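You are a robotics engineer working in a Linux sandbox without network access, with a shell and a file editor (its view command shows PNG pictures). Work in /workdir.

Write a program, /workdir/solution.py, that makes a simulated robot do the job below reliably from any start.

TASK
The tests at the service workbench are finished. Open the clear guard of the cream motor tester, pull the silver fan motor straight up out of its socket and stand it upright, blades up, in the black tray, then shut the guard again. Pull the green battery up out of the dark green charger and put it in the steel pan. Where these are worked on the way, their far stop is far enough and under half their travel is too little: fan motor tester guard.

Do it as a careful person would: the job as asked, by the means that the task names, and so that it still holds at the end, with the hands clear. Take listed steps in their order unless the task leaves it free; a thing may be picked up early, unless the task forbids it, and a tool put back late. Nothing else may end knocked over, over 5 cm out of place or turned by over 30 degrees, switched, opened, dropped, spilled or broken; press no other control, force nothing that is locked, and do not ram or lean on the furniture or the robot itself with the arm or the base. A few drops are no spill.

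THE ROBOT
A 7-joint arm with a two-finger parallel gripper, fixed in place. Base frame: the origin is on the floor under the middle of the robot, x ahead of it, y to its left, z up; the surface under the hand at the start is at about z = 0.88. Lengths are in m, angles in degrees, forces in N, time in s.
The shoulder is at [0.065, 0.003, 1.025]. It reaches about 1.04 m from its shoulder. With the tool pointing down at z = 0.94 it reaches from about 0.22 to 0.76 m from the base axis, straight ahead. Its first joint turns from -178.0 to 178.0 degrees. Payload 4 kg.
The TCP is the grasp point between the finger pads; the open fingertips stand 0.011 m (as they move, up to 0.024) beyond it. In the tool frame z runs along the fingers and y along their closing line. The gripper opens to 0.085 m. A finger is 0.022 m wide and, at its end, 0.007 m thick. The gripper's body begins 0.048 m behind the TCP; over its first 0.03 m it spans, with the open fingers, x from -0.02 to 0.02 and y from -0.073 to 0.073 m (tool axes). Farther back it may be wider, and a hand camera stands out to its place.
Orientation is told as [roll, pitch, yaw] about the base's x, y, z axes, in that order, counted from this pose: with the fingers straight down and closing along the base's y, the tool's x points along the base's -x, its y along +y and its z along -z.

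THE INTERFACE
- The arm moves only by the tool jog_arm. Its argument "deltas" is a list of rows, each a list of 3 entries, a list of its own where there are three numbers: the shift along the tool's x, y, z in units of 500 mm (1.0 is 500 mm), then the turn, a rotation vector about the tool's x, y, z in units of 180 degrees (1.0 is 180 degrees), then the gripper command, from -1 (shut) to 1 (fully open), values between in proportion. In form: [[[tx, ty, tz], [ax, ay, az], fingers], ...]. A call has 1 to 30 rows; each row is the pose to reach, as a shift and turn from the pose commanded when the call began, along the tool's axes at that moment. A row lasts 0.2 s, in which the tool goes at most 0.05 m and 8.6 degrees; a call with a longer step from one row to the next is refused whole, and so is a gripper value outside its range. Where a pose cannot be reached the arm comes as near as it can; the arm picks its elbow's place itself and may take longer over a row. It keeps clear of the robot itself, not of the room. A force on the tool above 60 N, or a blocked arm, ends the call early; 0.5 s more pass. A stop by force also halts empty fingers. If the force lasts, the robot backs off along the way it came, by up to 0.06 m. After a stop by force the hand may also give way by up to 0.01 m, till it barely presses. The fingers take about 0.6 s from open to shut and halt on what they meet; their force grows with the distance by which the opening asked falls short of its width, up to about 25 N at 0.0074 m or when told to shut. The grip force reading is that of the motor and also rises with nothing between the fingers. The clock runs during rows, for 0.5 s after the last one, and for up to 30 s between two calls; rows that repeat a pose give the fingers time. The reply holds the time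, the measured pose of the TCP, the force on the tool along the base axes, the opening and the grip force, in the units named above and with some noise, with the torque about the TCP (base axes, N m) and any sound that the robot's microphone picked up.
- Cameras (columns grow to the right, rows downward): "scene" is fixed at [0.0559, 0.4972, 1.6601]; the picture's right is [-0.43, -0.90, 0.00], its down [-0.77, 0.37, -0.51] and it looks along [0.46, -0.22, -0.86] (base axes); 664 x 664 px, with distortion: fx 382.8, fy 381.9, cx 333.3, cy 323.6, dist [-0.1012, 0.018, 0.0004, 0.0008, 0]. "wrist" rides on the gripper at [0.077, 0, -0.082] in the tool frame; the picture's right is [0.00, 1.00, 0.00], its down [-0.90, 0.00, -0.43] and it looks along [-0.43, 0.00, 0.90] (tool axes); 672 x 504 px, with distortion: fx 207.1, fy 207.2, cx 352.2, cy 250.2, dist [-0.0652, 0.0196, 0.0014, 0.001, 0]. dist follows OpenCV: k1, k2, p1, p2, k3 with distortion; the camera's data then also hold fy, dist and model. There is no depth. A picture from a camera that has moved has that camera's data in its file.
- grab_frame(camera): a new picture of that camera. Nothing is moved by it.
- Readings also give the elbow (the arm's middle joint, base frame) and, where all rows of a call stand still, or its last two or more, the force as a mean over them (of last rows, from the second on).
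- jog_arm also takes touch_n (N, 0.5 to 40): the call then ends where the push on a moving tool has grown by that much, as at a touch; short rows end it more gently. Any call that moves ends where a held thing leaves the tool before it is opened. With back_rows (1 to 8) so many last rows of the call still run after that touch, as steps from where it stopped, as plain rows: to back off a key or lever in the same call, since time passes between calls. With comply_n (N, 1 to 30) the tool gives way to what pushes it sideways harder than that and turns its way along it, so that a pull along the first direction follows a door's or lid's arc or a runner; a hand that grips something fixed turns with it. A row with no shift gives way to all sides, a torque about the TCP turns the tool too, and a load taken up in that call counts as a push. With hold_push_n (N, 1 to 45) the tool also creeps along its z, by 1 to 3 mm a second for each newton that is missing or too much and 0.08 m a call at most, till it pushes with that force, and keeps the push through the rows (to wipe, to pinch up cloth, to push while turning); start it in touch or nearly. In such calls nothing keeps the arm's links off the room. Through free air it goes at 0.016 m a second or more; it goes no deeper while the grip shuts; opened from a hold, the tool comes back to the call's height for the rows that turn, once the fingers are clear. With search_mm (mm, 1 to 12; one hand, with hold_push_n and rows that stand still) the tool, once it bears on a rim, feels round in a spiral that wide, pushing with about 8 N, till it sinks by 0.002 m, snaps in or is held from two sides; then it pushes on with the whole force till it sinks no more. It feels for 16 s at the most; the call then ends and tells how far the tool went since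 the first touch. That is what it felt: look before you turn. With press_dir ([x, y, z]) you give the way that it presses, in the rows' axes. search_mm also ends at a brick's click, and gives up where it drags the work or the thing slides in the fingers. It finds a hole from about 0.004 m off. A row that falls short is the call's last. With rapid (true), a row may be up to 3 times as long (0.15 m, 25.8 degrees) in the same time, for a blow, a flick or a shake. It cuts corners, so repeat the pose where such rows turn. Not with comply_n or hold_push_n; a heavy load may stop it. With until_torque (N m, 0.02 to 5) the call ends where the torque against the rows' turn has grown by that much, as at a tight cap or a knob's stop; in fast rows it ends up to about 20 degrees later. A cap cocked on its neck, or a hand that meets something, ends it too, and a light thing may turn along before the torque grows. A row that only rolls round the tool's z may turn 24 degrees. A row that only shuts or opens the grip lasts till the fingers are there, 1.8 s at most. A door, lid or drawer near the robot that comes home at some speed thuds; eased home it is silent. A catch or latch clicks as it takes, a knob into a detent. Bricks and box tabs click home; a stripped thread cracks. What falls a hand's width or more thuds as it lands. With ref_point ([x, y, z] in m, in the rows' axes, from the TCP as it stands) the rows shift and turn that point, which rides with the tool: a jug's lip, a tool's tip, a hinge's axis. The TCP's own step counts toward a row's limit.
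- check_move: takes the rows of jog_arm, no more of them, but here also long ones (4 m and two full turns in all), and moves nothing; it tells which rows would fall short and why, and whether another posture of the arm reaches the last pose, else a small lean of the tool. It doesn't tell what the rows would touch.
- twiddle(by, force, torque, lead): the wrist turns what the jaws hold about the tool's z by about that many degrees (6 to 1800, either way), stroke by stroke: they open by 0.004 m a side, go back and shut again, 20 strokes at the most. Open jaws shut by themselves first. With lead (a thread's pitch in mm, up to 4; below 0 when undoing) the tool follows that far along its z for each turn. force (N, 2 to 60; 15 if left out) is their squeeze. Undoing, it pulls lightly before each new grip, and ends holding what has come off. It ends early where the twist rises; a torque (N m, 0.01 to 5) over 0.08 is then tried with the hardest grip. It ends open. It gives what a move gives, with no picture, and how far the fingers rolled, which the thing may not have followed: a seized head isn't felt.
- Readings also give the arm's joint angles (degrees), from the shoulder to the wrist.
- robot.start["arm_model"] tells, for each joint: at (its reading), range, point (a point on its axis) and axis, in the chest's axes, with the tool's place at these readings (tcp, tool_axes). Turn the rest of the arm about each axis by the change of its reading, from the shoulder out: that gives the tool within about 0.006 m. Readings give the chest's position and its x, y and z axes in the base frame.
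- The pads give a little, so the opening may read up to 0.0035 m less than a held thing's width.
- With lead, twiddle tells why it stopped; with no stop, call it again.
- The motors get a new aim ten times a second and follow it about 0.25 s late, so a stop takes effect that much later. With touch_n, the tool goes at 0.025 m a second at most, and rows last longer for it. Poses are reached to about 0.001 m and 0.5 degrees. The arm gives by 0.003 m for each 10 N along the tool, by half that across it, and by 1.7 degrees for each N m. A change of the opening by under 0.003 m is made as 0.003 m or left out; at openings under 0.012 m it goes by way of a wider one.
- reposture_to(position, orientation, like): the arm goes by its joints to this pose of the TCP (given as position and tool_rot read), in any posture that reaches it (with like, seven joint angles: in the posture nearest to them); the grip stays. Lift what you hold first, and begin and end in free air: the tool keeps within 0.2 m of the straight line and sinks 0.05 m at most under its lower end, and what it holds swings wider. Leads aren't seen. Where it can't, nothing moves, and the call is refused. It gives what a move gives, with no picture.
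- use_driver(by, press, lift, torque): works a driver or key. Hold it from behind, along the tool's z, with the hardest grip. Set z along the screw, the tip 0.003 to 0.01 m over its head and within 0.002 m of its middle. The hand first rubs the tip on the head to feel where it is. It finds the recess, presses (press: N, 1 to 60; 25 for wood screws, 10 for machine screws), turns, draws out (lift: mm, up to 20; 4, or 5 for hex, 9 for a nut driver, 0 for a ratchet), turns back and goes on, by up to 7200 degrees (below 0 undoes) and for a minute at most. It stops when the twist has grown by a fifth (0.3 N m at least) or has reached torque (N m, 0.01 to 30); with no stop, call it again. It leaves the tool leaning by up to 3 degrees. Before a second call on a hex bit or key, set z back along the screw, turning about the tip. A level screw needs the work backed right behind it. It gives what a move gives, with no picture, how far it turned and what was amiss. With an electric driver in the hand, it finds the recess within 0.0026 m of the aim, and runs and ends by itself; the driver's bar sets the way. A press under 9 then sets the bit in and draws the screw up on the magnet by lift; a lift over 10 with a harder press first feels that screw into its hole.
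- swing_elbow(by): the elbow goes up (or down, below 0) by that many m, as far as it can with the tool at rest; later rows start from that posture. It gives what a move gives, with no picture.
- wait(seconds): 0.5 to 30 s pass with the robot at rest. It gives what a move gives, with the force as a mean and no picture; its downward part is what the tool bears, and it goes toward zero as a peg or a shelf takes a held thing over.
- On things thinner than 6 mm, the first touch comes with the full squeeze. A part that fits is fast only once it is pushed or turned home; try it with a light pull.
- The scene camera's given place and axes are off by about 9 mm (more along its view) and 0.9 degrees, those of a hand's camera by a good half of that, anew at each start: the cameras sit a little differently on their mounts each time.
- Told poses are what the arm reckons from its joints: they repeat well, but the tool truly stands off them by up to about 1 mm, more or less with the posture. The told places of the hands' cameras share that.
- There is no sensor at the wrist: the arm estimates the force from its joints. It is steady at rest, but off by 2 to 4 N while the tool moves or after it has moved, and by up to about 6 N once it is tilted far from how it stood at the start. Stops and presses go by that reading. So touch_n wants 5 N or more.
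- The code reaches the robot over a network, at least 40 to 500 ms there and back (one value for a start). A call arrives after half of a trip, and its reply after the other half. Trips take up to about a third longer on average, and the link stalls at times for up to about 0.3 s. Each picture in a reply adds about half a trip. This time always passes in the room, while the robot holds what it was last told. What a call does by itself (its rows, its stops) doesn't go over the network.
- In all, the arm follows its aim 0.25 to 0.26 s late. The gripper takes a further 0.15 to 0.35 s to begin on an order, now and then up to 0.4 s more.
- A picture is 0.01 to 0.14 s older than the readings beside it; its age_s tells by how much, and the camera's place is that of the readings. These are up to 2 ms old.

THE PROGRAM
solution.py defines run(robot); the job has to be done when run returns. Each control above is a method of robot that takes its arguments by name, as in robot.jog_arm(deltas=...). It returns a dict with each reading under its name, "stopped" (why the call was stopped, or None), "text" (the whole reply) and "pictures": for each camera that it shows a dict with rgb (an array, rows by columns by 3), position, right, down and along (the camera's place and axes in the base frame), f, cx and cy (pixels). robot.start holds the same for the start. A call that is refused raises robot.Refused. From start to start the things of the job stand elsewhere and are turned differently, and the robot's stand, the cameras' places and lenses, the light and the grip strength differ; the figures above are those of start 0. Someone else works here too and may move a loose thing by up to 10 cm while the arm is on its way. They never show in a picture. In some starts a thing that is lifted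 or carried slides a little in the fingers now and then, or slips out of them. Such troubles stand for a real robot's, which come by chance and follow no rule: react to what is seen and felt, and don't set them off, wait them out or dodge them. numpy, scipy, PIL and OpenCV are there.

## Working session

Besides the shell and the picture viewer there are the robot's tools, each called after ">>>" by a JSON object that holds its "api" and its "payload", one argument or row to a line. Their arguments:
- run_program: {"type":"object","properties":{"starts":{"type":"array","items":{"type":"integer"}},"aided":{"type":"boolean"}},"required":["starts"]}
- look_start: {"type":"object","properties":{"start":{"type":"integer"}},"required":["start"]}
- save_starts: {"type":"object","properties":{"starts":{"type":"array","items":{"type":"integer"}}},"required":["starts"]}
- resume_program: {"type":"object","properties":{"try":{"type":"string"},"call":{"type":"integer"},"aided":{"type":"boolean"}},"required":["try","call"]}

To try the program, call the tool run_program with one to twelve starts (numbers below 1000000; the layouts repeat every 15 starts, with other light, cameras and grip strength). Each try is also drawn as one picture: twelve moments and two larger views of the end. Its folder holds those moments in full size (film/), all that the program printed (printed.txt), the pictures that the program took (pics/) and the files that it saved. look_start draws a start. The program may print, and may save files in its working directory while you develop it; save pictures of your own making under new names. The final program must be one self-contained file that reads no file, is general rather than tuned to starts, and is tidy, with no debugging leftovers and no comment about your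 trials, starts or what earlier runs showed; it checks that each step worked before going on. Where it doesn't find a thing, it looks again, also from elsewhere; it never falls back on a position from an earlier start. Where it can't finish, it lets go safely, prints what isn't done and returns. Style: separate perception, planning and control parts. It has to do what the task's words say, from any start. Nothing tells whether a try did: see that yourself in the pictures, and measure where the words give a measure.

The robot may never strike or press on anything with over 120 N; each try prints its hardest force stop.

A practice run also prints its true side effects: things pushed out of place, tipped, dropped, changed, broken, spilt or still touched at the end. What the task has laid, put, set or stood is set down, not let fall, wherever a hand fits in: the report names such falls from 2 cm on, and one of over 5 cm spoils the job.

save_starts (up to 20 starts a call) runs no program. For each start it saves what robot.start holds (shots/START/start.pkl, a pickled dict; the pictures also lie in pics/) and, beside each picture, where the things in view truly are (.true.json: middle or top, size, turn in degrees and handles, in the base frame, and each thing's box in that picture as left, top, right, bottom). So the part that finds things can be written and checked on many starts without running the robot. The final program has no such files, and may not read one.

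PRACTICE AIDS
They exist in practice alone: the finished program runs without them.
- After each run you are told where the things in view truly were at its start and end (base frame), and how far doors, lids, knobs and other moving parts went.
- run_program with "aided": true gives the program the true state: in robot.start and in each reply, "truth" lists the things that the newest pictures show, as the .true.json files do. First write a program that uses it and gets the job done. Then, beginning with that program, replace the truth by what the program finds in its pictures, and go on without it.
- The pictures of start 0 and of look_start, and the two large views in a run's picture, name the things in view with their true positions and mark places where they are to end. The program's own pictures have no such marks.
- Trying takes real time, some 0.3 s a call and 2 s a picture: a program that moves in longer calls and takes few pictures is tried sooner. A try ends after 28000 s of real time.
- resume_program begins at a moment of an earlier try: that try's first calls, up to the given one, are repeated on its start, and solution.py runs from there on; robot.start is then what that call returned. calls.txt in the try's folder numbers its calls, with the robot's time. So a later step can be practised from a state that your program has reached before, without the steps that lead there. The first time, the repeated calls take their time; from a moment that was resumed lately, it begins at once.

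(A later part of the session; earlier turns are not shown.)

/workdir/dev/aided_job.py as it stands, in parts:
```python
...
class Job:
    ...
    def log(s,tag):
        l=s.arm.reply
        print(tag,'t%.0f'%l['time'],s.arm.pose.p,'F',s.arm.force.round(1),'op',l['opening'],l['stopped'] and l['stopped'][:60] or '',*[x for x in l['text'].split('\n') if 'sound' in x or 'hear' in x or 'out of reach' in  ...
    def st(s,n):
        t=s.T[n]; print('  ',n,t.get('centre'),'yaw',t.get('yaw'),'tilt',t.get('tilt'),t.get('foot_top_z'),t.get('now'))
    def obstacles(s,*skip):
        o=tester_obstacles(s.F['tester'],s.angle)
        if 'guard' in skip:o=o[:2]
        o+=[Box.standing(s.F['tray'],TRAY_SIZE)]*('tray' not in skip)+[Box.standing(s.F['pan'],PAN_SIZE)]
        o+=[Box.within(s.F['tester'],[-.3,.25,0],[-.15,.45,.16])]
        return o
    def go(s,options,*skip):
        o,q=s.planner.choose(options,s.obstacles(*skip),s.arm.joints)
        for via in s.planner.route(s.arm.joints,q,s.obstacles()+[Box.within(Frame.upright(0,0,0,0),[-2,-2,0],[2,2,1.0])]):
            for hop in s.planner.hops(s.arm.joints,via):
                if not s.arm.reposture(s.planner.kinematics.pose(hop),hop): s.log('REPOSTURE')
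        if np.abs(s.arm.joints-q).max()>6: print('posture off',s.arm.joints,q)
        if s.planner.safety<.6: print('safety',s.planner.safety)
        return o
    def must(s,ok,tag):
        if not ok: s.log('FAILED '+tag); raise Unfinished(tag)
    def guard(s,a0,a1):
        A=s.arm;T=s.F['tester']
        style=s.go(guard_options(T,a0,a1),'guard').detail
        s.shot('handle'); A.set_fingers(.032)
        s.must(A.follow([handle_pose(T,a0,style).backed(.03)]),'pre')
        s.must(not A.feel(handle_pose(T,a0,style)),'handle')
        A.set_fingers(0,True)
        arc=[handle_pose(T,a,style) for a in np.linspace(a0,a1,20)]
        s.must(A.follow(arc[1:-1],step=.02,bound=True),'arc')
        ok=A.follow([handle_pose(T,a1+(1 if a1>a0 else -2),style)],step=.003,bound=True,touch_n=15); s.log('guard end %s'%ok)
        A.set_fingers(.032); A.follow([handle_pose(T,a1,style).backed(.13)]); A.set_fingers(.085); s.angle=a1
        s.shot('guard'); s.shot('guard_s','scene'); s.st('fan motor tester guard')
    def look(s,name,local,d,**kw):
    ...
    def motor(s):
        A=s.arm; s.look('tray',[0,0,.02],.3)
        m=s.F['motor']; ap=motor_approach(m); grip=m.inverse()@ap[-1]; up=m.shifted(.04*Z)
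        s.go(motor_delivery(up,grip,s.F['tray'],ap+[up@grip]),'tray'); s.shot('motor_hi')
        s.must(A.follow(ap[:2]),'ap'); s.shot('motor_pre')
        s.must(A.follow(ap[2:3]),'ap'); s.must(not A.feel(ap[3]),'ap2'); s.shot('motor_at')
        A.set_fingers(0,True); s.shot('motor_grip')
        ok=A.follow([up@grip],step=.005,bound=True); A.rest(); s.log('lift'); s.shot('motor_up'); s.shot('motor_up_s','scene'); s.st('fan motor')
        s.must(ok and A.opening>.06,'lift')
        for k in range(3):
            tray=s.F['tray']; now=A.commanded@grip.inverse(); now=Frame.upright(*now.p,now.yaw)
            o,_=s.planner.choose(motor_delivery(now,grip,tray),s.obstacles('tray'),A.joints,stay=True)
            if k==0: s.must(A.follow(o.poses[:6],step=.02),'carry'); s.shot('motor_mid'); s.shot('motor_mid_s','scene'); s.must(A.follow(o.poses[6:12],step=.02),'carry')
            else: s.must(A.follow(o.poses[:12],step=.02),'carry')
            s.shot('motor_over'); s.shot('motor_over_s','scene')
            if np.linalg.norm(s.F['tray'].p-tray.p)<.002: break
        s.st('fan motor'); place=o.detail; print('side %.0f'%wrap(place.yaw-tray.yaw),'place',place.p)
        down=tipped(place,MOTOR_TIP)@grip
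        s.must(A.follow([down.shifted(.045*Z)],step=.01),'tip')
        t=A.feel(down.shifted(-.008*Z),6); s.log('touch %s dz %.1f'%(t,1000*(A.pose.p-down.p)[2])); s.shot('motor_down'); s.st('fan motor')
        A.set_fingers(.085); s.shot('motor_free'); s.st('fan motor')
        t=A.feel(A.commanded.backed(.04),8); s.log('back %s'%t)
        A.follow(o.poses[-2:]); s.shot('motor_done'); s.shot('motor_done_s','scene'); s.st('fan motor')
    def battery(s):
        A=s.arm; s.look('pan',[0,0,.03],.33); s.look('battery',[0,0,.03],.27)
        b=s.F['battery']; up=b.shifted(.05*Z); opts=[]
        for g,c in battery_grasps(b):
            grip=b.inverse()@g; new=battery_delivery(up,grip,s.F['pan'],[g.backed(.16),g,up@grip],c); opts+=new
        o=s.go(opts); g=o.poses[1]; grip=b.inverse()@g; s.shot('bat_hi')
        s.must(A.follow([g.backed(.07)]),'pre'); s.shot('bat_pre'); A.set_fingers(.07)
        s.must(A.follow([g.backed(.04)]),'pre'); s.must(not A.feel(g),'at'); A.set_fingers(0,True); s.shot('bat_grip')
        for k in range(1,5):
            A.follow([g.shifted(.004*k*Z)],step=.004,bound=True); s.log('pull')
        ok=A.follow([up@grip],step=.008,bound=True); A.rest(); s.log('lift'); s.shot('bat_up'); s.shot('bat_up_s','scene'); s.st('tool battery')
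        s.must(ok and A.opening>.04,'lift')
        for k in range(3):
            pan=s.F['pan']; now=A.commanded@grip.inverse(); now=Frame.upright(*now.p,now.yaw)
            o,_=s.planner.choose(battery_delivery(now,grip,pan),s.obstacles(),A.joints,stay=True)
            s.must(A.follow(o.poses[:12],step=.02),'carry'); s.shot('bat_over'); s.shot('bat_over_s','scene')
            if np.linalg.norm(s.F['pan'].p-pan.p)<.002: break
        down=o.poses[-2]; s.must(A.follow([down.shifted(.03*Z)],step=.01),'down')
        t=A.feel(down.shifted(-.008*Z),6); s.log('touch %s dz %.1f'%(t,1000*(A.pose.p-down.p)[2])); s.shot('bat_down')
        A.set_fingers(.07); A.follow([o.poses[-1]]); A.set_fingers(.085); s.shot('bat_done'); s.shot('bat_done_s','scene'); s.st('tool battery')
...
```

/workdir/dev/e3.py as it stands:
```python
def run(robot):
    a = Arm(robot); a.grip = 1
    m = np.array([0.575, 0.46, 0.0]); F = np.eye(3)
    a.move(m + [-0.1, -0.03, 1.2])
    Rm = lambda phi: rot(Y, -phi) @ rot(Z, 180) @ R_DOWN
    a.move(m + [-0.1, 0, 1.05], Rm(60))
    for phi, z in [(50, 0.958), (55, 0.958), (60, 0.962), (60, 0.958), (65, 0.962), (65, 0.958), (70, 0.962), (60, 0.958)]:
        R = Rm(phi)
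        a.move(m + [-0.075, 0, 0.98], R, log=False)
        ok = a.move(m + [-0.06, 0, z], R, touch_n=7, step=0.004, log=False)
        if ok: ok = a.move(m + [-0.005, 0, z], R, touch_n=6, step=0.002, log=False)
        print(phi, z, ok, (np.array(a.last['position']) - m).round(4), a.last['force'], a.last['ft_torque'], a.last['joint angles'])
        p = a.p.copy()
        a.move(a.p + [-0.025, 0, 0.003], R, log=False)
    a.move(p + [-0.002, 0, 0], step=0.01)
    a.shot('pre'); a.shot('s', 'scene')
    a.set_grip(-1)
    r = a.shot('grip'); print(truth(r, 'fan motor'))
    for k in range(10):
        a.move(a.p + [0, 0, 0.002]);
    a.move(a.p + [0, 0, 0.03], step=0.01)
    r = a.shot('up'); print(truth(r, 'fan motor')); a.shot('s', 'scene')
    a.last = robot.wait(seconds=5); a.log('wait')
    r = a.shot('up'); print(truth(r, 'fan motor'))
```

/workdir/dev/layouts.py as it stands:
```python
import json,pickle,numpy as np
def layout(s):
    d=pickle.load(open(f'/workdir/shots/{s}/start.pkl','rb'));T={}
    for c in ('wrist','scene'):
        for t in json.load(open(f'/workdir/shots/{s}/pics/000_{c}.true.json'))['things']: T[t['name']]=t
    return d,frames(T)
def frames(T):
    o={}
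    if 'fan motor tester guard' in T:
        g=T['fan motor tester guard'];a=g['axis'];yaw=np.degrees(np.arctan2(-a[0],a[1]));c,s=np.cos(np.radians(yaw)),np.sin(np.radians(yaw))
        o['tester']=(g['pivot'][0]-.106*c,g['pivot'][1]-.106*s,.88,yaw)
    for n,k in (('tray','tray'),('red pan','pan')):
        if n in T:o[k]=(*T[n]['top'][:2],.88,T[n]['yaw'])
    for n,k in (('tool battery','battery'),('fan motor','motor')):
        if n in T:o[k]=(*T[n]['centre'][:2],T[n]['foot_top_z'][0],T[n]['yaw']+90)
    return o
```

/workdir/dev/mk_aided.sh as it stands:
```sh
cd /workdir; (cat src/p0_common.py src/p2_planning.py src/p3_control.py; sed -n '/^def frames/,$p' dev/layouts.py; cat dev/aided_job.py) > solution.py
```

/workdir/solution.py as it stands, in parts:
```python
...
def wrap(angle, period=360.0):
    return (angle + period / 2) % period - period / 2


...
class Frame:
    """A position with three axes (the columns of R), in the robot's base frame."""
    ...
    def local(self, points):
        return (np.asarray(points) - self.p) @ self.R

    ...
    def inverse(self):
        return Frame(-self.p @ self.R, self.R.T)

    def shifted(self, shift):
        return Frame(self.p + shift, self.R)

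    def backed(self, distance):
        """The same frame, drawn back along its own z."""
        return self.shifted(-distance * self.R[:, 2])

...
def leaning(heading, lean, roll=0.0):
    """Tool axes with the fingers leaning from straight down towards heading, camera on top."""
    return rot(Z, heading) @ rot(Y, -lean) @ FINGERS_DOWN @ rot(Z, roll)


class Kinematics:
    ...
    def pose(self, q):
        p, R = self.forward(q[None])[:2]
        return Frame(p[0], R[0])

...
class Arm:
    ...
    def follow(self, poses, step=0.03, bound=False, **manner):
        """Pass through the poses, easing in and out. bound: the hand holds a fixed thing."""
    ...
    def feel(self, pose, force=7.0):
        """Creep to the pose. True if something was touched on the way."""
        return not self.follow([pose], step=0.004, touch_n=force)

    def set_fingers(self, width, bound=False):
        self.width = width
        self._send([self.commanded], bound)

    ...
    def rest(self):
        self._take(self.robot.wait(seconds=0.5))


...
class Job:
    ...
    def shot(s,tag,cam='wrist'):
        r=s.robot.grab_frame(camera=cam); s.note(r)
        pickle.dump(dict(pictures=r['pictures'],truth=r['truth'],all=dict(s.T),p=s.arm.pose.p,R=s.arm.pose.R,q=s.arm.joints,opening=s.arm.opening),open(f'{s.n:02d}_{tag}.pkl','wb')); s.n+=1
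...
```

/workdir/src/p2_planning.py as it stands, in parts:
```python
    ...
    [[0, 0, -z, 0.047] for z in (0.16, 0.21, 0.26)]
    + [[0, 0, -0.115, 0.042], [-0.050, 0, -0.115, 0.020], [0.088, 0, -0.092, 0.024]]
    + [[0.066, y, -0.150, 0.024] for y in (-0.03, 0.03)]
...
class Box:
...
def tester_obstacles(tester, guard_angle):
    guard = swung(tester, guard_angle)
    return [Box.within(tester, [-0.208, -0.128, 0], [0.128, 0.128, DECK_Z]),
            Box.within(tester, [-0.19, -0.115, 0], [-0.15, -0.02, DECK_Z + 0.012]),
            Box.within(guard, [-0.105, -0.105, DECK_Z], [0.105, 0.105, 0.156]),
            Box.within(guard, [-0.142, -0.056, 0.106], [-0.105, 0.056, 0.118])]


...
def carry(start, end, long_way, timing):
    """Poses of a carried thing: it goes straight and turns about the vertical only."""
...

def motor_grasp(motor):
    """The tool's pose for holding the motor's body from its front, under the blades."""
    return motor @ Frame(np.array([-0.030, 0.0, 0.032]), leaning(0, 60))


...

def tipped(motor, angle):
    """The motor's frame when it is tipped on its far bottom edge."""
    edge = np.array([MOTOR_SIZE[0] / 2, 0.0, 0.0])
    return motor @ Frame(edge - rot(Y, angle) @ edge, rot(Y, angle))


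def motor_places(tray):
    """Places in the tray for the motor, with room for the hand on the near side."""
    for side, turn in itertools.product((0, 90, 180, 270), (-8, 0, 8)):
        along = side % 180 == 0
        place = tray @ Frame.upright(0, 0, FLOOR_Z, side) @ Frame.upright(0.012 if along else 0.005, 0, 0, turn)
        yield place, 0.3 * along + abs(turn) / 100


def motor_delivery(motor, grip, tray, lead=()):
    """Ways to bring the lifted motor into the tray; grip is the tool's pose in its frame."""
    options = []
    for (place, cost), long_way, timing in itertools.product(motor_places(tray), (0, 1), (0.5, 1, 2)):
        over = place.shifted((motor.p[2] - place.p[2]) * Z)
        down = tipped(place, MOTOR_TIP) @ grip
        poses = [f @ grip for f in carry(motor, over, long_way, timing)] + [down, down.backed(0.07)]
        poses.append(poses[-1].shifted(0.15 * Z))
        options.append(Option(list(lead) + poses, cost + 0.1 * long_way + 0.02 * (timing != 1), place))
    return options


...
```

>>> {"api": "run_program", "payload": {
  "starts": [1,3,6],
  "aided": true
}}

```text
start 1: the program ran to its end; ended at 167 s after 106 calls; force stops 0; side effects: none; picture: runs/013_start1/film.png
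truly, at the start (base frame, m): fan motor tester guard middle [0.46, -0.47, 1.0], turned to -0.0 degrees (shut 0.0, open 95.0); fan motor middle [0.46, -0.475, 0.959], turned -180.0 degrees; tray top [0.382, -0.161, 0.884], turned 103.0 degrees; tool battery middle [0.105, -0.6, 0.94], turned -180.0 degrees; red pan top [0.079, -0.285, 0.884], turned 161.0 degrees; deli tray middle [0.382, -0.161, 0.9], turned 103.0 degrees; fan motor tester power switch middle [0.36, -0.305, 0.936], turned to -7.0 degrees (shut -7.0, open 7.0); fan motor tester test key middle [0.42, -0.305, 0.934], slid to -0.0 (shut 0.0, open 0.003)
truly, at the end (base frame, m): fan motor tester guard middle [0.46, -0.47, 1.0], turned to -0.0 degrees (shut 0.0, open 95.0); fan motor middle [0.383, -0.18, 0.913], turned 179.0 degrees; tray top [0.379, -0.168, 0.884], turned 97.0 degrees; tool battery middle [0.081, -0.286, 0.909], turned 90.0 degrees; drip pan middle [0.079, -0.285, 0.907], turned 161.0 degrees; temperature logger middle [-0.104, -0.215, 0.891], turned -177.0 degrees; fan motor tester power switch middle [0.36, -0.305, 0.936], turned to -7.0 degrees (shut -7.0, open 7.0); temperature logger middle [-0.164, -0.215, 0.891], turned -177.0 degrees; battery charger power switch middle [-0.045, -0.555, 0.921], turned to -7.0 degrees (shut -7.0, open 7.0); fan motor blades middle [0.383, -0.18, 0.95], turned to 28.0 degrees (shut 0.0, open 360.0); temperature logger middle [-0.224, -0.215, 0.891], turned -175.0 degrees; fan motor tester test key middle [0.42, -0.305, 0.934], slid to -0.0 (shut 0.0, open 0.003); deli tray middle [0.379, -0.168, 0.9], turned 97.0 degrees; temperature logger middle [-0.284, -0.215, 0.891], turned 178.0 degrees
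truly, parts that move: fan motor tester guard turns from 0 (shut) to 95 (open) degrees: -0 at the start, -0 to 95 on the way, -0 at the end; fan motor tester power switch turns from -7 (shut) to 7 (open) degrees: -7 at the start, -7 to -7 on the way, -7 at the end; fan motor tester test key slides from 0 (shut) to 3 (open) mm: -0 at the start, -0 to -0 on the way, -0 at the end; fan motor blades turns from 0 (shut) to 360 (open) degrees: 0 at the start, -1.1 to 28 on the way, 28 at the end; flaring tool screw turns from 0 (shut) to 720 (open) degrees: 0 at the start, 0 to 0 on the way, 0 at the end; flaring tool clamp turns from 0 (shut) to 110 (open) degrees: -0 at the start, -0 to -0 on the way, -0 at the end; flaring tool wing nut turns from 0 (shut) to 180 (open) degrees: 0 at the start, 0 to 0 on the way, 0 at the end; flaring tool wing nut collar slides from 0 (shut) to 8 (open) mm: 0 at the start, 0 to 0 on the way, 0 at the end
guard end True t37 [ 0.46  -0.61   1.222] F [-8.2 14.1 -3.7] op 0.0116 
   fan motor tester guard [0.46, -0.61, 1.089] yaw None tilt None None 95.0
safety 0.3688807804542345
lift t69 [ 0.46  -0.445  1.001] F [-1.9 -0.5 -7.4] op 0.0741 
   fan motor [0.46, -0.475, 0.998] yaw -180.0 tilt 1 [0.969, 1.028] None
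   fan motor [0.385, -0.173, 0.998] yaw -175.0 tilt 1 [0.969, 1.028] None
side 172 place [ 0.385 -0.173  0.884]
touch True dz -1.0 t80 [ 0.382 -0.15   0.926] F [-0.7 -0.7 -6.2] op 0.0741 stopped in row 15: the force on the tool changed by as much 
   fan motor [0.385, -0.179, 0.918] yaw -175.0 tilt 9 [0.884, 0.952] None
   fan motor [0.388, -0.178, 0.916] yaw -178.0 tilt 6 [0.884, 0.949] None
back False t85 [ 0.38  -0.119  0.951] F [-1.5 -0.5 -3.3] op 0.0853 
   fan motor [0.383, -0.18, 0.913] yaw 179.0 tilt 0 [0.884, 0.942] None
guard end True t107 [ 0.459 -0.337  0.994] F [ 0.  -1.1 14.7] op 0.0116 
MOVED tray [ 0.382 -0.161  0.88 ] [ 0.379 -0.168  0.88 ] -6 t 112.8 tcp [ 0.459 -0.237  1.071]
   fan motor tester guard [0.46, -0.47, 1.0] yaw None tilt None None -0.0
pull t145 [ 0.104 -0.599  0.954] F [-0.5 -0.3 -4.1] op 0.0479 
pull t146 [ 0.105 -0.6    0.958] F [-0.8  0.2 -4.3] op 0.0479 
pull t147 [ 0.105 -0.6    0.962] F [-1.6 -0.4 -3.5] op 0.0479 
pull t148 [ 0.105 -0.6    0.967] F [-0.1  0.1 -3.2] op 0.0479 
lift t152 [ 0.105 -0.6    1.001] F [-0.6  0.2 -4.5] op 0.0479 
   tool battery [0.105, -0.599, 0.989] yaw -180.0 tilt 0 [0.964, 1.014] None
touch True dz 1.6 t161 [ 0.079 -0.286  0.922] F [-1.2  0.9 -4.2] op 0.0479 stopped in row 10: the force on the tool changed by as much 
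   tool battery [0.081, -0.286, 0.909] yaw 90.0 tilt 0 [0.884, 0.934] None

start 3: the program ran to its end; ended at 149 s after 100 calls; force stops 0; side effects: none; picture: runs/013_start3/film.png
truly, at the start (base frame, m): fan motor tester guard middle [0.57, 0.46, 1.0], turned to -0.0 degrees (shut 0.0, open 95.0); fan motor middle [0.575, 0.46, 0.959], turned -90.0 degrees; tray top [0.294, 0.554, 0.884], turned 99.0 degrees; tool battery middle [0.7, 0.105, 0.94], turned -90.0 degrees; red pan top [0.446, 0.11, 0.884], turned 172.0 degrees; drip pan middle [0.446, 0.11, 0.907], turned 172.0 degrees; temperature logger middle [0.315, -0.103, 0.891], turned -87.0 degrees; temperature logger middle [0.315, -0.163, 0.891], turned -87.0 degrees; temperature logger middle [0.315, -0.223, 0.891], turned -85.0 degrees; battery charger power switch middle [0.655, -0.045, 0.921], turned to -7.0 degrees (shut -7.0, open 7.0); fan motor tester power switch middle [0.405, 0.36, 0.936], turned to -7.0 degrees (shut -7.0, open 7.0); temperature logger middle [0.315, -0.283, 0.891], turned -92.0 degrees; fan motor tester test key middle [0.405, 0.42, 0.934], slid to -0.0 (shut 0.0, open 0.003)
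truly, at the end (base frame, m): fan motor tester guard middle [0.57, 0.46, 1.0], turned to -0.0 degrees (shut 0.0, open 95.0); fan motor middle [0.31, 0.557, 0.913], turned -77.0 degrees; tray top [0.296, 0.558, 0.884], turned 99.0 degrees; tool battery middle [0.446, 0.111, 0.909], turned -90.0 degrees; red pan top [0.446, 0.11, 0.884], turned 172.0 degrees; drip pan middle [0.446, 0.11, 0.907], turned 172.0 degrees; fan motor tester power switch middle [0.405, 0.36, 0.936], turned to -7.0 degrees (shut -7.0, open 7.0); battery charger power switch middle [0.655, -0.045, 0.921], turned to -7.0 degrees (shut -7.0, open 7.0); temperature logger middle [0.315, -0.103, 0.891], turned -87.0 degrees; fan motor tester test key middle [0.405, 0.42, 0.934], slid to -0.0 (shut 0.0, open 0.003); temperature logger middle [0.315, -0.163, 0.891], turned -87.0 degrees; temperature logger middle [0.315, -0.223, 0.891], turned -85.0 degrees
truly, parts that move: fan motor tester guard turns from 0 (shut) to 95 (open) degrees: -0 at the start, -0 to 95 on the way, -0 at the end; battery charger power switch turns from -7 (shut) to 7 (open) degrees: -7 at the start, -7 to -7 on the way, -7 at the end; fan motor tester power switch turns from -7 (shut) to 7 (open) degrees: -7 at the start, -7 to -7 on the way, -7 at the end; fan motor tester test key slides from 0 (shut) to 3 (open) mm: -0 at the start, -0 to -0 on the way, -0 at the end; fan motor blades turns from 0 (shut) to 360 (open) degrees: 0 at the start, -28.7 to 0 on the way, -28.7 at the end; flaring tool screw turns from 0 (shut) to 720 (open) degrees: 0 at the start, 0 to 0 on the way, 0 at the end; flaring tool clamp turns from 0 (shut) to 110 (open) degrees: -0 at the start, -0 to -0 on the way, -0 at the end; flaring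 tool wing nut turns from 0 (shut) to 180 (open) degrees: 0 at the start, 0 to 0 on the way, 0 at the end
guard end True t36 [0.711 0.459 1.222] F [-13.   -9.2  -0.8] op 0.0116 
   fan motor tester guard [0.71, 0.46, 1.089] yaw None tilt None None 95.0
lift t65 [0.545 0.46  1.002] F [-0.6  0.  -6.4] op 0.0741 
   fan motor [0.575, 0.461, 0.999] yaw -90.0 tilt 1 [0.969, 1.029] None
   fan motor [0.299, 0.556, 0.999] yaw -80.0 tilt 1 [0.97, 1.029] None
side -90 place [0.299 0.555 0.884]
touch True dz -1.7 t75 [0.276 0.55  0.925] F [ 0.8 -1.2 -3.4] op 0.0741 stopped in row 15: the force on the tool changed by as much 
   fan motor [0.305, 0.555, 0.918] yaw -81.0 tilt 8 [0.884, 0.952] None
   fan motor [0.306, 0.553, 0.916] yaw -78.0 tilt 6 [0.884, 0.949] None
back False t79 [0.246 0.546 0.952] F [-0.1 -1.7  1.5] op 0.0853 
   fan motor [0.31, 0.557, 0.913] yaw -77.0 tilt 0 [0.884, 0.942] None
guard end False t105 [0.437 0.46  0.995] F [0.9 1.6 3.3] op 0.0116 stopped in row 11: the force on the tool changed by as much 
MOVED tray [0.294 0.554 0.88 ] [0.296 0.558 0.88 ] 0 t 108.9 tcp [0.339 0.432 1.075]
   fan motor tester guard [0.57, 0.46, 1.0] yaw None tilt None None -0.0
posture off [ 42.1   1.5  11.   86.1   4.1  90.1 -60.9] [ 31.633   1.723   0.     85.844   4.402  90.05  -61.545]
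pull t130 [0.7   0.105 0.953] F [-0.1  0.4 -1.9] op 0.0479 
pull t131 [0.701 0.105 0.959] F [-0.1  0.5 -2.2] op 0.0479 
pull t132 [0.7   0.105 0.964] F [-0.3  0.  -3. ] op 0.0479 
pull t133 [0.701 0.105 0.967] F [-0.6 -0.2 -3.4] op 0.0479 
lift t136 [0.701 0.105 1.001] F [-0.2  0.5 -0.9] op 0.0479 
   tool battery [0.701, 0.105, 0.989] yaw -90.0 tilt 0 [0.963, 1.014] None
touch True dz 1.2 t144 [0.446 0.111 0.921] F [-0.8 -0.8 -1.2] op 0.0479 stopped in row 10: the force on the tool changed by as much 
   tool battery [0.446, 0.111, 0.909] yaw -90.0 tilt 0 [0.884, 0.934] None

start 6: the program ran to its end; ended at 157 s after 105 calls; force stops 0; side effects: none; picture: runs/013_start6/film.png
truly, at the start (base frame, m): fan motor tester guard middle [0.622, -0.113, 1.0], turned to -0.0 degrees (shut 0.0, open 95.0); fan motor middle [0.626, -0.117, 0.959], turned -135.0 degrees; tray top [0.29, -0.137, 0.884], turned -179.0 degrees; tool battery middle [0.463, -0.456, 0.94], turned -135.0 degrees; red pan top [0.153, -0.39, 0.884], turned -72.0 degrees; fan motor tester power switch middle [0.435, -0.067, 0.936], turned to -7.0 degrees (shut -7.0, open 7.0); fan motor tester test key middle [0.477, -0.025, 0.934], slid to -0.0 (shut 0.0, open 0.003); deli tray middle [0.29, -0.137, 0.9], turned -179.0 degrees; fan motor blades middle [0.626, -0.117, 0.996], turned to 0.0 degrees (shut 0.0, open 360.0); flaring tool screw middle [0.689, 0.272, 1.023], turned to 0.0 degrees (shut 0.0, open 720.0)
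truly, at the end (base frame, m): fan motor tester guard middle [0.622, -0.113, 1.0], turned to -0.0 degrees (shut 0.0, open 95.0); fan motor middle [0.287, -0.151, 0.913], turned 166.0 degrees; tool battery middle [0.154, -0.39, 0.909], turned -135.0 degrees; red pan top [0.153, -0.39, 0.884], turned -72.0 degrees; drip pan middle [0.153, -0.39, 0.907], turned -72.0 degrees; battery charger power switch middle [0.325, -0.53, 0.921], turned to -7.0 degrees (shut -7.0, open 7.0); fan motor blades middle [0.287, -0.151, 0.95], turned to 25.4 degrees (shut 0.0, open 360.0); temperature logger middle [-0.083, -0.458, 0.891], turned -132.0 degrees; deli tray middle [0.286, -0.142, 0.9], turned -180.0 degrees; logger reader read key middle [-0.021, -0.636, 0.924], slid to -0.0 (shut 0.0, open 0.003); temperature logger middle [-0.126, -0.501, 0.891], turned -132.0 degrees; logger reader print key middle [-0.059, -0.674, 0.924], slid to -0.0 (shut 0.0, open 0.003); temperature logger middle [-0.168, -0.543, 0.891], turned -130.0 degrees; logger reader power switch middle [-0.096, -0.71, 0.926], turned to -7.0 degrees (shut -7.0, open 7.0)
truly, parts that move: fan motor tester guard turns from 0 (shut) to 95 (open) degrees: -0 at the start, -0 to 95 on the way, -0 at the end; fan motor tester power switch turns from -7 (shut) to 7 (open) degrees: -7 at the start, -7 to -7 on the way, -7 at the end; fan motor tester test key slides from 0 (shut) to 3 (open) mm: -0 at the start, -0 to -0 on the way, -0 at the end; fan motor blades turns from 0 (shut) to 360 (open) degrees: 0 at the start, -0.6 to 25.4 on the way, 25.4 at the end; flaring tool screw turns from 0 (shut) to 720 (open) degrees: 0 at the start, 0 to 0 on the way, 0 at the end; battery charger power switch turns from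 -7 (shut) to 7 (open) degrees: -7 at the start, -7 to -7 on the way, -7 at the end; flaring tool clamp turns from 0 (shut) to 110 (open) degrees: -0 at the start, -0 to -0 on the way, -0 at the end; flaring tool wing nut turns from 0 (shut) to 180 (open) degrees: 0 at the start, 0 to 0 on the way, 0 at the end
guard end True t34 [ 0.722 -0.213  1.224] F [-12.5   5.5  -1.5] op 0.0116 
   fan motor tester guard [0.721, -0.212, 1.089] yaw None tilt None None 95.0
safety 0.5262756616855445
lift t68 [ 0.604 -0.095  1.001] F [ 0.8  2.6 -7.7] op 0.074 
   fan motor [0.626, -0.117, 0.998] yaw -135.0 tilt 0 [0.969, 1.027] None
   fan motor [0.289, -0.143, 0.997] yaw 173.0 tilt 5 [0.965, 1.03] None
side 82 place [ 0.29  -0.142  0.884]
touch True dz 4.1 t78 [ 0.293 -0.119  0.931] F [ 1.2  1.6 -8.4] op 0.074 stopped in row 13: the force on the tool changed by as much 
   fan motor [0.289, -0.149, 0.922] yaw 173.0 tilt 13 [0.885, 0.959] None
   fan motor [0.292, -0.144, 0.919] yaw 168.0 tilt 9 [0.884, 0.953] None
back False t83 [ 0.297 -0.088  0.958] F [-1.4  0.8 -0.5] op 0.0852 
MOVED tray [ 0.29  -0.137  0.88 ] [ 0.286 -0.142  0.88 ] -1 t 84.7 tcp [ 0.299 -0.066  1.122]
   fan motor [0.287, -0.151, 0.913] yaw 166.0 tilt 0 [0.884, 0.942] None
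guard end False t104 [ 0.529 -0.02   0.994] F [0.1 1.3 1.8] op 0.0116 stopped in row 11: the force on the tool changed by as much 
   fan motor tester guard [0.622, -0.113, 1.0] yaw None tilt None None -0.0
posture off [-62.4  -5.    7.4  92.2   2.4  87.8 -20.3] [-70.864  -4.589   0.     91.948   1.636  87.903 -19.124]
pull t135 [ 0.462 -0.457  0.954] F [ 0.3  0.6 -3.1] op 0.048 
pull t136 [ 0.462 -0.457  0.958] F [ 0.   0.4 -4. ] op 0.048 
pull t138 [ 0.463 -0.456  0.963] F [ 0.   0.4 -3.4] op 0.048 
pull t140 [ 0.463 -0.456  0.966] F [ 0.3 -0.9 -2.9] op 0.048 
lift t143 [ 0.463 -0.456  1.   ] F [ 0.1  0.7 -3. ] op 0.048 
   tool battery [0.463, -0.456, 0.987] yaw -134.0 tilt 0 [0.962, 1.012] None
touch True dz 13.0 t152 [ 0.153 -0.39   0.933] F [-0.3  0.1 -3.1] op 0.048 stopped in row 8: the force on the tool changed by as much a
   tool battery [0.154, -0.39, 0.909] yaw -135.0 tilt 0 [0.884, 0.934] None
```

```bash
cd /workdir && cat > dev/x1.py <<'E'
def run(robot):
    j=Job(robot); A=j.arm; j.shot('x'); m=j.F['motor']
    P=lambda d,z,L: m@Frame(np.array([-d,0,z]),leaning(0,L))
    def rep(tag,t):
        j.shot('x'); mm=j.F['motor']; l=mm.local(A.pose.p); print(tag,t,'d %.1f z %.1f'%(-1000*l[0],1000*(A.pose.p[2]-.93)),'L %.1f'%np.degrees(np.arccos(-A.pose.R[2,2])),'F',A.force.round(1),A.reply['ft_torque'],j.T['fan motor']['tilt'])
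    A.follow([P(.075,.04,65)]); A.feel(P(.04,.030,65))
    t=not A.follow([P(.04,.030,a) for a in range(66,92,1)],step=.004,touch_n=7); rep('lean',t)
    Lmax=np.degrees(np.arccos(-A.pose.R[2,2]))
    for L,z in ((70,.028),(72,.027),(75,.027),(78,.028),(80,.029),(84,.030)):
        if L>Lmax+1: break
        A.follow([P(.04,.032,min(L,Lmax-3))]); t=A.feel(P(.04,z,L)); 
        if t: rep('pre %d'%L,t); continue
        t=not A.follow([P(-.005,z,L)],step=.002,touch_n=6); rep('in %d'%L,t)
        A.follow([A.commanded.shifted(np.array([-.02,0,.001]))])
    A.follow([P(.035,.032,70)]); t=not A.follow([P(.035,.015,70)],step=.002,touch_n=6); rep('down',t)
    A.follow([P(.035,.032,70)])
E
sh dev/mk_aided.sh; cat dev/x1.py >> solution.py
```

```text
(no output)
```

>>> {"api": "resume_program", "payload": {
  "try": "009_start0",
  "call": 28,
  "aided": true
}}

```text
start 0: the program ran to its end; ended at 105 s after 23 calls; force stops 0; side effects: none; picture: runs/014_start0/film.png
truly, at the start (base frame, m): fan motor tester guard middle [0.57, 0.51, 1.0], turned to -0.0 degrees (shut 0.0, open 95.0); fan motor middle [0.575, 0.51, 0.959], turned -90.0 degrees; tray top [0.29, 0.352, 0.884], turned -90.0 degrees; tool battery middle [0.7, 0.155, 0.94], turned -90.0 degrees; red pan top [0.303, 0.131, 0.884], turned -94.0 degrees; drip pan middle [0.303, 0.131, 0.907], turned -94.0 degrees; temperature logger middle [0.315, -0.118, 0.891], turned -87.0 degrees; temperature logger middle [0.315, -0.178, 0.891], turned -87.0 degrees; battery charger power switch middle [0.655, 0.005, 0.921], turned to -7.0 degrees (shut -7.0, open 7.0); temperature logger middle [0.315, -0.238, 0.891], turned -85.0 degrees; deli tray middle [0.29, 0.352, 0.9], turned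 -90.0 degrees; fan motor tester power switch middle [0.405, 0.41, 0.936], turned to -7.0 degrees (shut -7.0, open 7.0); temperature logger middle [0.315, -0.298, 0.891], turned -92.0 degrees; logger reader read key middle [0.485, -0.315, 0.924], slid to -0.0 (shut 0.0, open 0.003)
truly, at the end (base frame, m): fan motor tester guard middle [0.71, 0.51, 1.089], turned to 95.0 degrees (shut 0.0, open 95.0); fan motor middle [0.58, 0.512, 0.959], turned -90.0 degrees; tray top [0.29, 0.352, 0.884], turned -90.0 degrees; tool battery middle [0.7, 0.155, 0.94], turned -90.0 degrees; red pan top [0.303, 0.131, 0.884], turned -94.0 degrees; fan motor blades middle [0.579, 0.512, 0.996], turned to 1.0 degrees (shut 0.0, open 360.0); fan motor tester test key middle [0.405, 0.47, 0.934], slid to -0.0 (shut 0.0, open 0.003); fan motor tester power switch middle [0.405, 0.41, 0.936], turned to -7.0 degrees (shut -7.0, open 7.0); motor capacitor middle [0.715, 0.696, 0.92], turned -88.0 degrees; motor capacitor middle [0.712, 0.747, 0.92], turned -85.0 degrees; deli tray middle [0.29, 0.352, 0.9], turned -90.0 degrees; filter drier middle [0.813, 0.65, 0.904], turned -86.0 degrees; motor capacitor middle [0.717, 0.804, 0.92], turned -88.0 degrees; filter drier middle [0.818, 0.72, 0.904], turned -96.0 degrees; flaring tool screw middle [0.345, 0.83, 1.023], turned to 0.0 degrees (shut 0.0, open 720.0); motor capacitor middle [0.717, 0.848, 0.92], turned -97.0 degrees
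truly, parts that move: fan motor tester guard turns from 0 (shut) to 95 (open) degrees: -0 at the start, -0 to 95 on the way, 95 at the end; battery charger power switch turns from -7 (shut) to 7 (open) degrees: -7 at the start, -7 to -7 on the way, -7 at the end; fan motor tester power switch turns from -7 (shut) to 7 (open) degrees: -7 at the start, -7 to -7 on the way, -7 at the end; logger reader read key slides from 0 (shut) to 3 (open) mm: -0 at the start, -0 to -0 on the way, -0 at the end; fan motor tester test key slides from 0 (shut) to 3 (open) mm: -0 at the start, -0 to -0 on the way, -0 at the end; fan motor blades turns from 0 (shut) to 360 (open) degrees: 0 at the start, 0 to 1 on the way, 1 at the end; flaring tool screw turns from 0 (shut) to 720 (open) degrees: 0 at the start, 0 to 0 on the way, 0 at the end
lean True d 40.5 z 31.1 L 74.8 F [ 0.5 -0.8 -2.7] [0.37, -0.43, -0.08] 1
in 70 True d 12.7 z 27.7 L 70.3 F [-0.4 -0.2 -5.6] [0.34, -0.85, -0.27] 1
in 72 True d 38.7 z 27.6 L 71.9 F [ 1.1 -2.8 -3.2] [0.49, -0.58, -0.03] 1
pre 75 True d 45.9 z 30.9 L 74.6 F [ 0.8 -1.  -4.6] [0.38, -0.66, -0.12] 1
down True d 39.2 z 27.8 L 70.3 F [-0.2 -1.8 -4.6] [0.43, -0.9, 0.07] 1
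```

```bash
cd /workdir && python - <<'E'
s=open('src/p2_planning.py').read()
a=s.index('def motor_grasp'); b=s.index('def tipped')
s=s[:a]+'''def before_motor(motor, distance, height, lean):
    """A tool pose that faces the motor's front, with the fingers level with each other."""
    return motor @ Frame(np.array([-distance, 0.0, height]), leaning(0, lean))


def motor_approach(motor):
    """From above down to the grasp, in which the fingers and the palm lie under the blades."""
    steps = [(0.125, 0.18, 60), (0.105, 0.07, 60), (0.070, 0.040, 62), (0.030, 0.036, 68),
             (0.028, 0.035, 72), (0.013, 0.030, 72)]
    return [before_motor(motor, *step) for step in steps]


def motor_retreat(motor):
    """Out between the blades and the tray's rim, and then up."""
    steps = [(0.060, 0.054, 66), (0.100, 0.078, 64), (0.110, 0.22, 60)]
    return [before_motor(motor, *step) for step in steps]


'''+s[b:]
s=s.replace('''        poses = [f @ grip for f in carry(motor, over, long_way, timing)] + [down, down.backed(0.07)]
        poses.append(poses[-1].shifted(0.15 * Z))
''','''        poses = [f @ grip for f in carry(motor, over, long_way, timing)] + [down] + motor_retreat(place)
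''')
s=s.replace("0.012 if along else 0.005","0.02 if along else 0.008")
s=s.replace("[-0.050, 0, -0.115, 0.020]","[-0.040, 0, -0.122, 0.016]")
open('src/p2_planning.py','w').write(s)
s=open('dev/aided_job.py').read()
a=s.index('        s.must(A.follow(ap[:2])'); b=s.index("        A.set_fingers(0,True); s.shot('motor_grip')")
s=s[:a]+'''        s.must(A.follow(ap[:2]),'ap'); s.shot('motor_pre')
        s.must(A.follow(ap[2:3]),'ap'); s.must(not A.feel(ap[3]) and not A.feel(ap[4]),'ap2')
        t=not A.follow([ap[4].shifted(-.012*Z)],step=.002,touch_n=6); z=m.local(A.pose.p)[2]
        A.follow([before_motor(m,.028,z+.0015,72)])
        t2=not A.follow([before_motor(m,.010,z+.0015,72)],step=.002,touch_n=6); s.shot('motor_at')
        print('down',t,'z %.1f'%(1000*z),'in',t2,s.F['motor'].local(A.pose.p)*1000)
'''+s[b:]
s=s.replace("ok=A.follow([up@grip],step=.005,bound=True); A.rest(); s.log('lift'); s.shot('motor_up'); s.shot('motor_up_s','scene'); s.st('fan motor')","grip=s.F['motor'].inverse()@A.commanded; s.rel('fan motor'); ok=A.follow([A.commanded.shifted(.035*Z)],step=.005,bound=True); A.rest(); s.shot('motor_up'); s.shot('motor_up_s','scene'); s.rel('fan motor')")
s=s.replace("s.shot('motor_mid_s','scene');","s.shot('motor_mid_s','scene'); s.rel('fan motor');")
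s=s.replace("s.st('fan motor'); place=o.detail; print('side %.0f'%wrap(place.yaw-tray.yaw),'place',place.p)","s.rel('fan motor'); place=o.detail; print('side %.0f'%wrap(place.yaw-tray.yaw),'place',place.p)")
s=s.replace("o.poses[-2:]); s.shot('motor_done')","o.poses[-2:]); s.shot('motor_done')").replace("t=A.feel(A.commanded.backed(.04),8); s.log('back %s'%t)","t=A.feel(o.poses[-3],8); t and s.log('back touched')")
s=s.replace('''        for k in range(1,5):
            A.follow([g.shifted(.004*k*Z)],step=.004,bound=True); s.log('pull')
''','''        s.rel('tool battery')
''')
s=s.replace("s.log('lift'); s.shot('bat_up'); s.shot('bat_up_s','scene'); s.st('tool battery')","s.shot('bat_up'); s.shot('bat_up_s','scene'); s.rel('tool battery')")
s=s.replace("s.shot('bat_over_s','scene')","s.shot('bat_over_s','scene'); s.rel('tool battery')")
s=s.replace("s.log('touch %s dz %.1f'%(t,1000*(A.pose.p-down.p)[2]))","print('touch %s dz %.1f'%(t,1000*(A.pose.p-down.p)[2]))")
s=s.replace("; s.log('guard end %s'%ok)","").replace("; s.st('fan motor tester guard')","; print('guard',s.T['fan motor tester guard']['now'])")
s=s.replace("    def obstacles(s,*skip):","    def rel(s,n):\n        t=s.T[n]; print('  in hand',(s.arm.pose.local(t['centre'])*1000).round().astype(int),'tilt',t['tilt'],'Fz %.1f'%s.arm.force[2])\n    def obstacles(s,*skip):")
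s=s.replace("print('  ',n,t.get('centre'),'yaw',t.get('yaw'),'tilt',t.get('tilt'),t.get('foot_top_z'),t.get('now'))","print('  ',n[-5:],t.get('centre'),t.get('yaw'),'tilt',t.get('tilt'))")
s=s.replace("        if np.abs(s.arm.joints-q).max()>6: print('posture off',s.arm.joints,q)\n","")
s=s.replace("o=tester_obstacles(s.F['tester'],s.angle)","o=tester_obstacles(s.F['tester'],s.angle)\n        if 'deck' in skip:o=[Box(b.frame.shifted(-.02*Z),b.half) for b in o[:2]]+o[2:]")
s=s.replace("ap+[up@grip]),'tray')","ap+[up@grip]),'tray','deck')")
s=s.replace("if s.planner.safety<.6: print('safety',s.planner.safety)","if s.planner.safety<.6: print('safety %.2f'%s.planner.safety)")
open('dev/aided_job.py','w').write(s)
E
sh dev/mk_aided.sh; python -m py_compile solution.py
```

```text
(no output)
```

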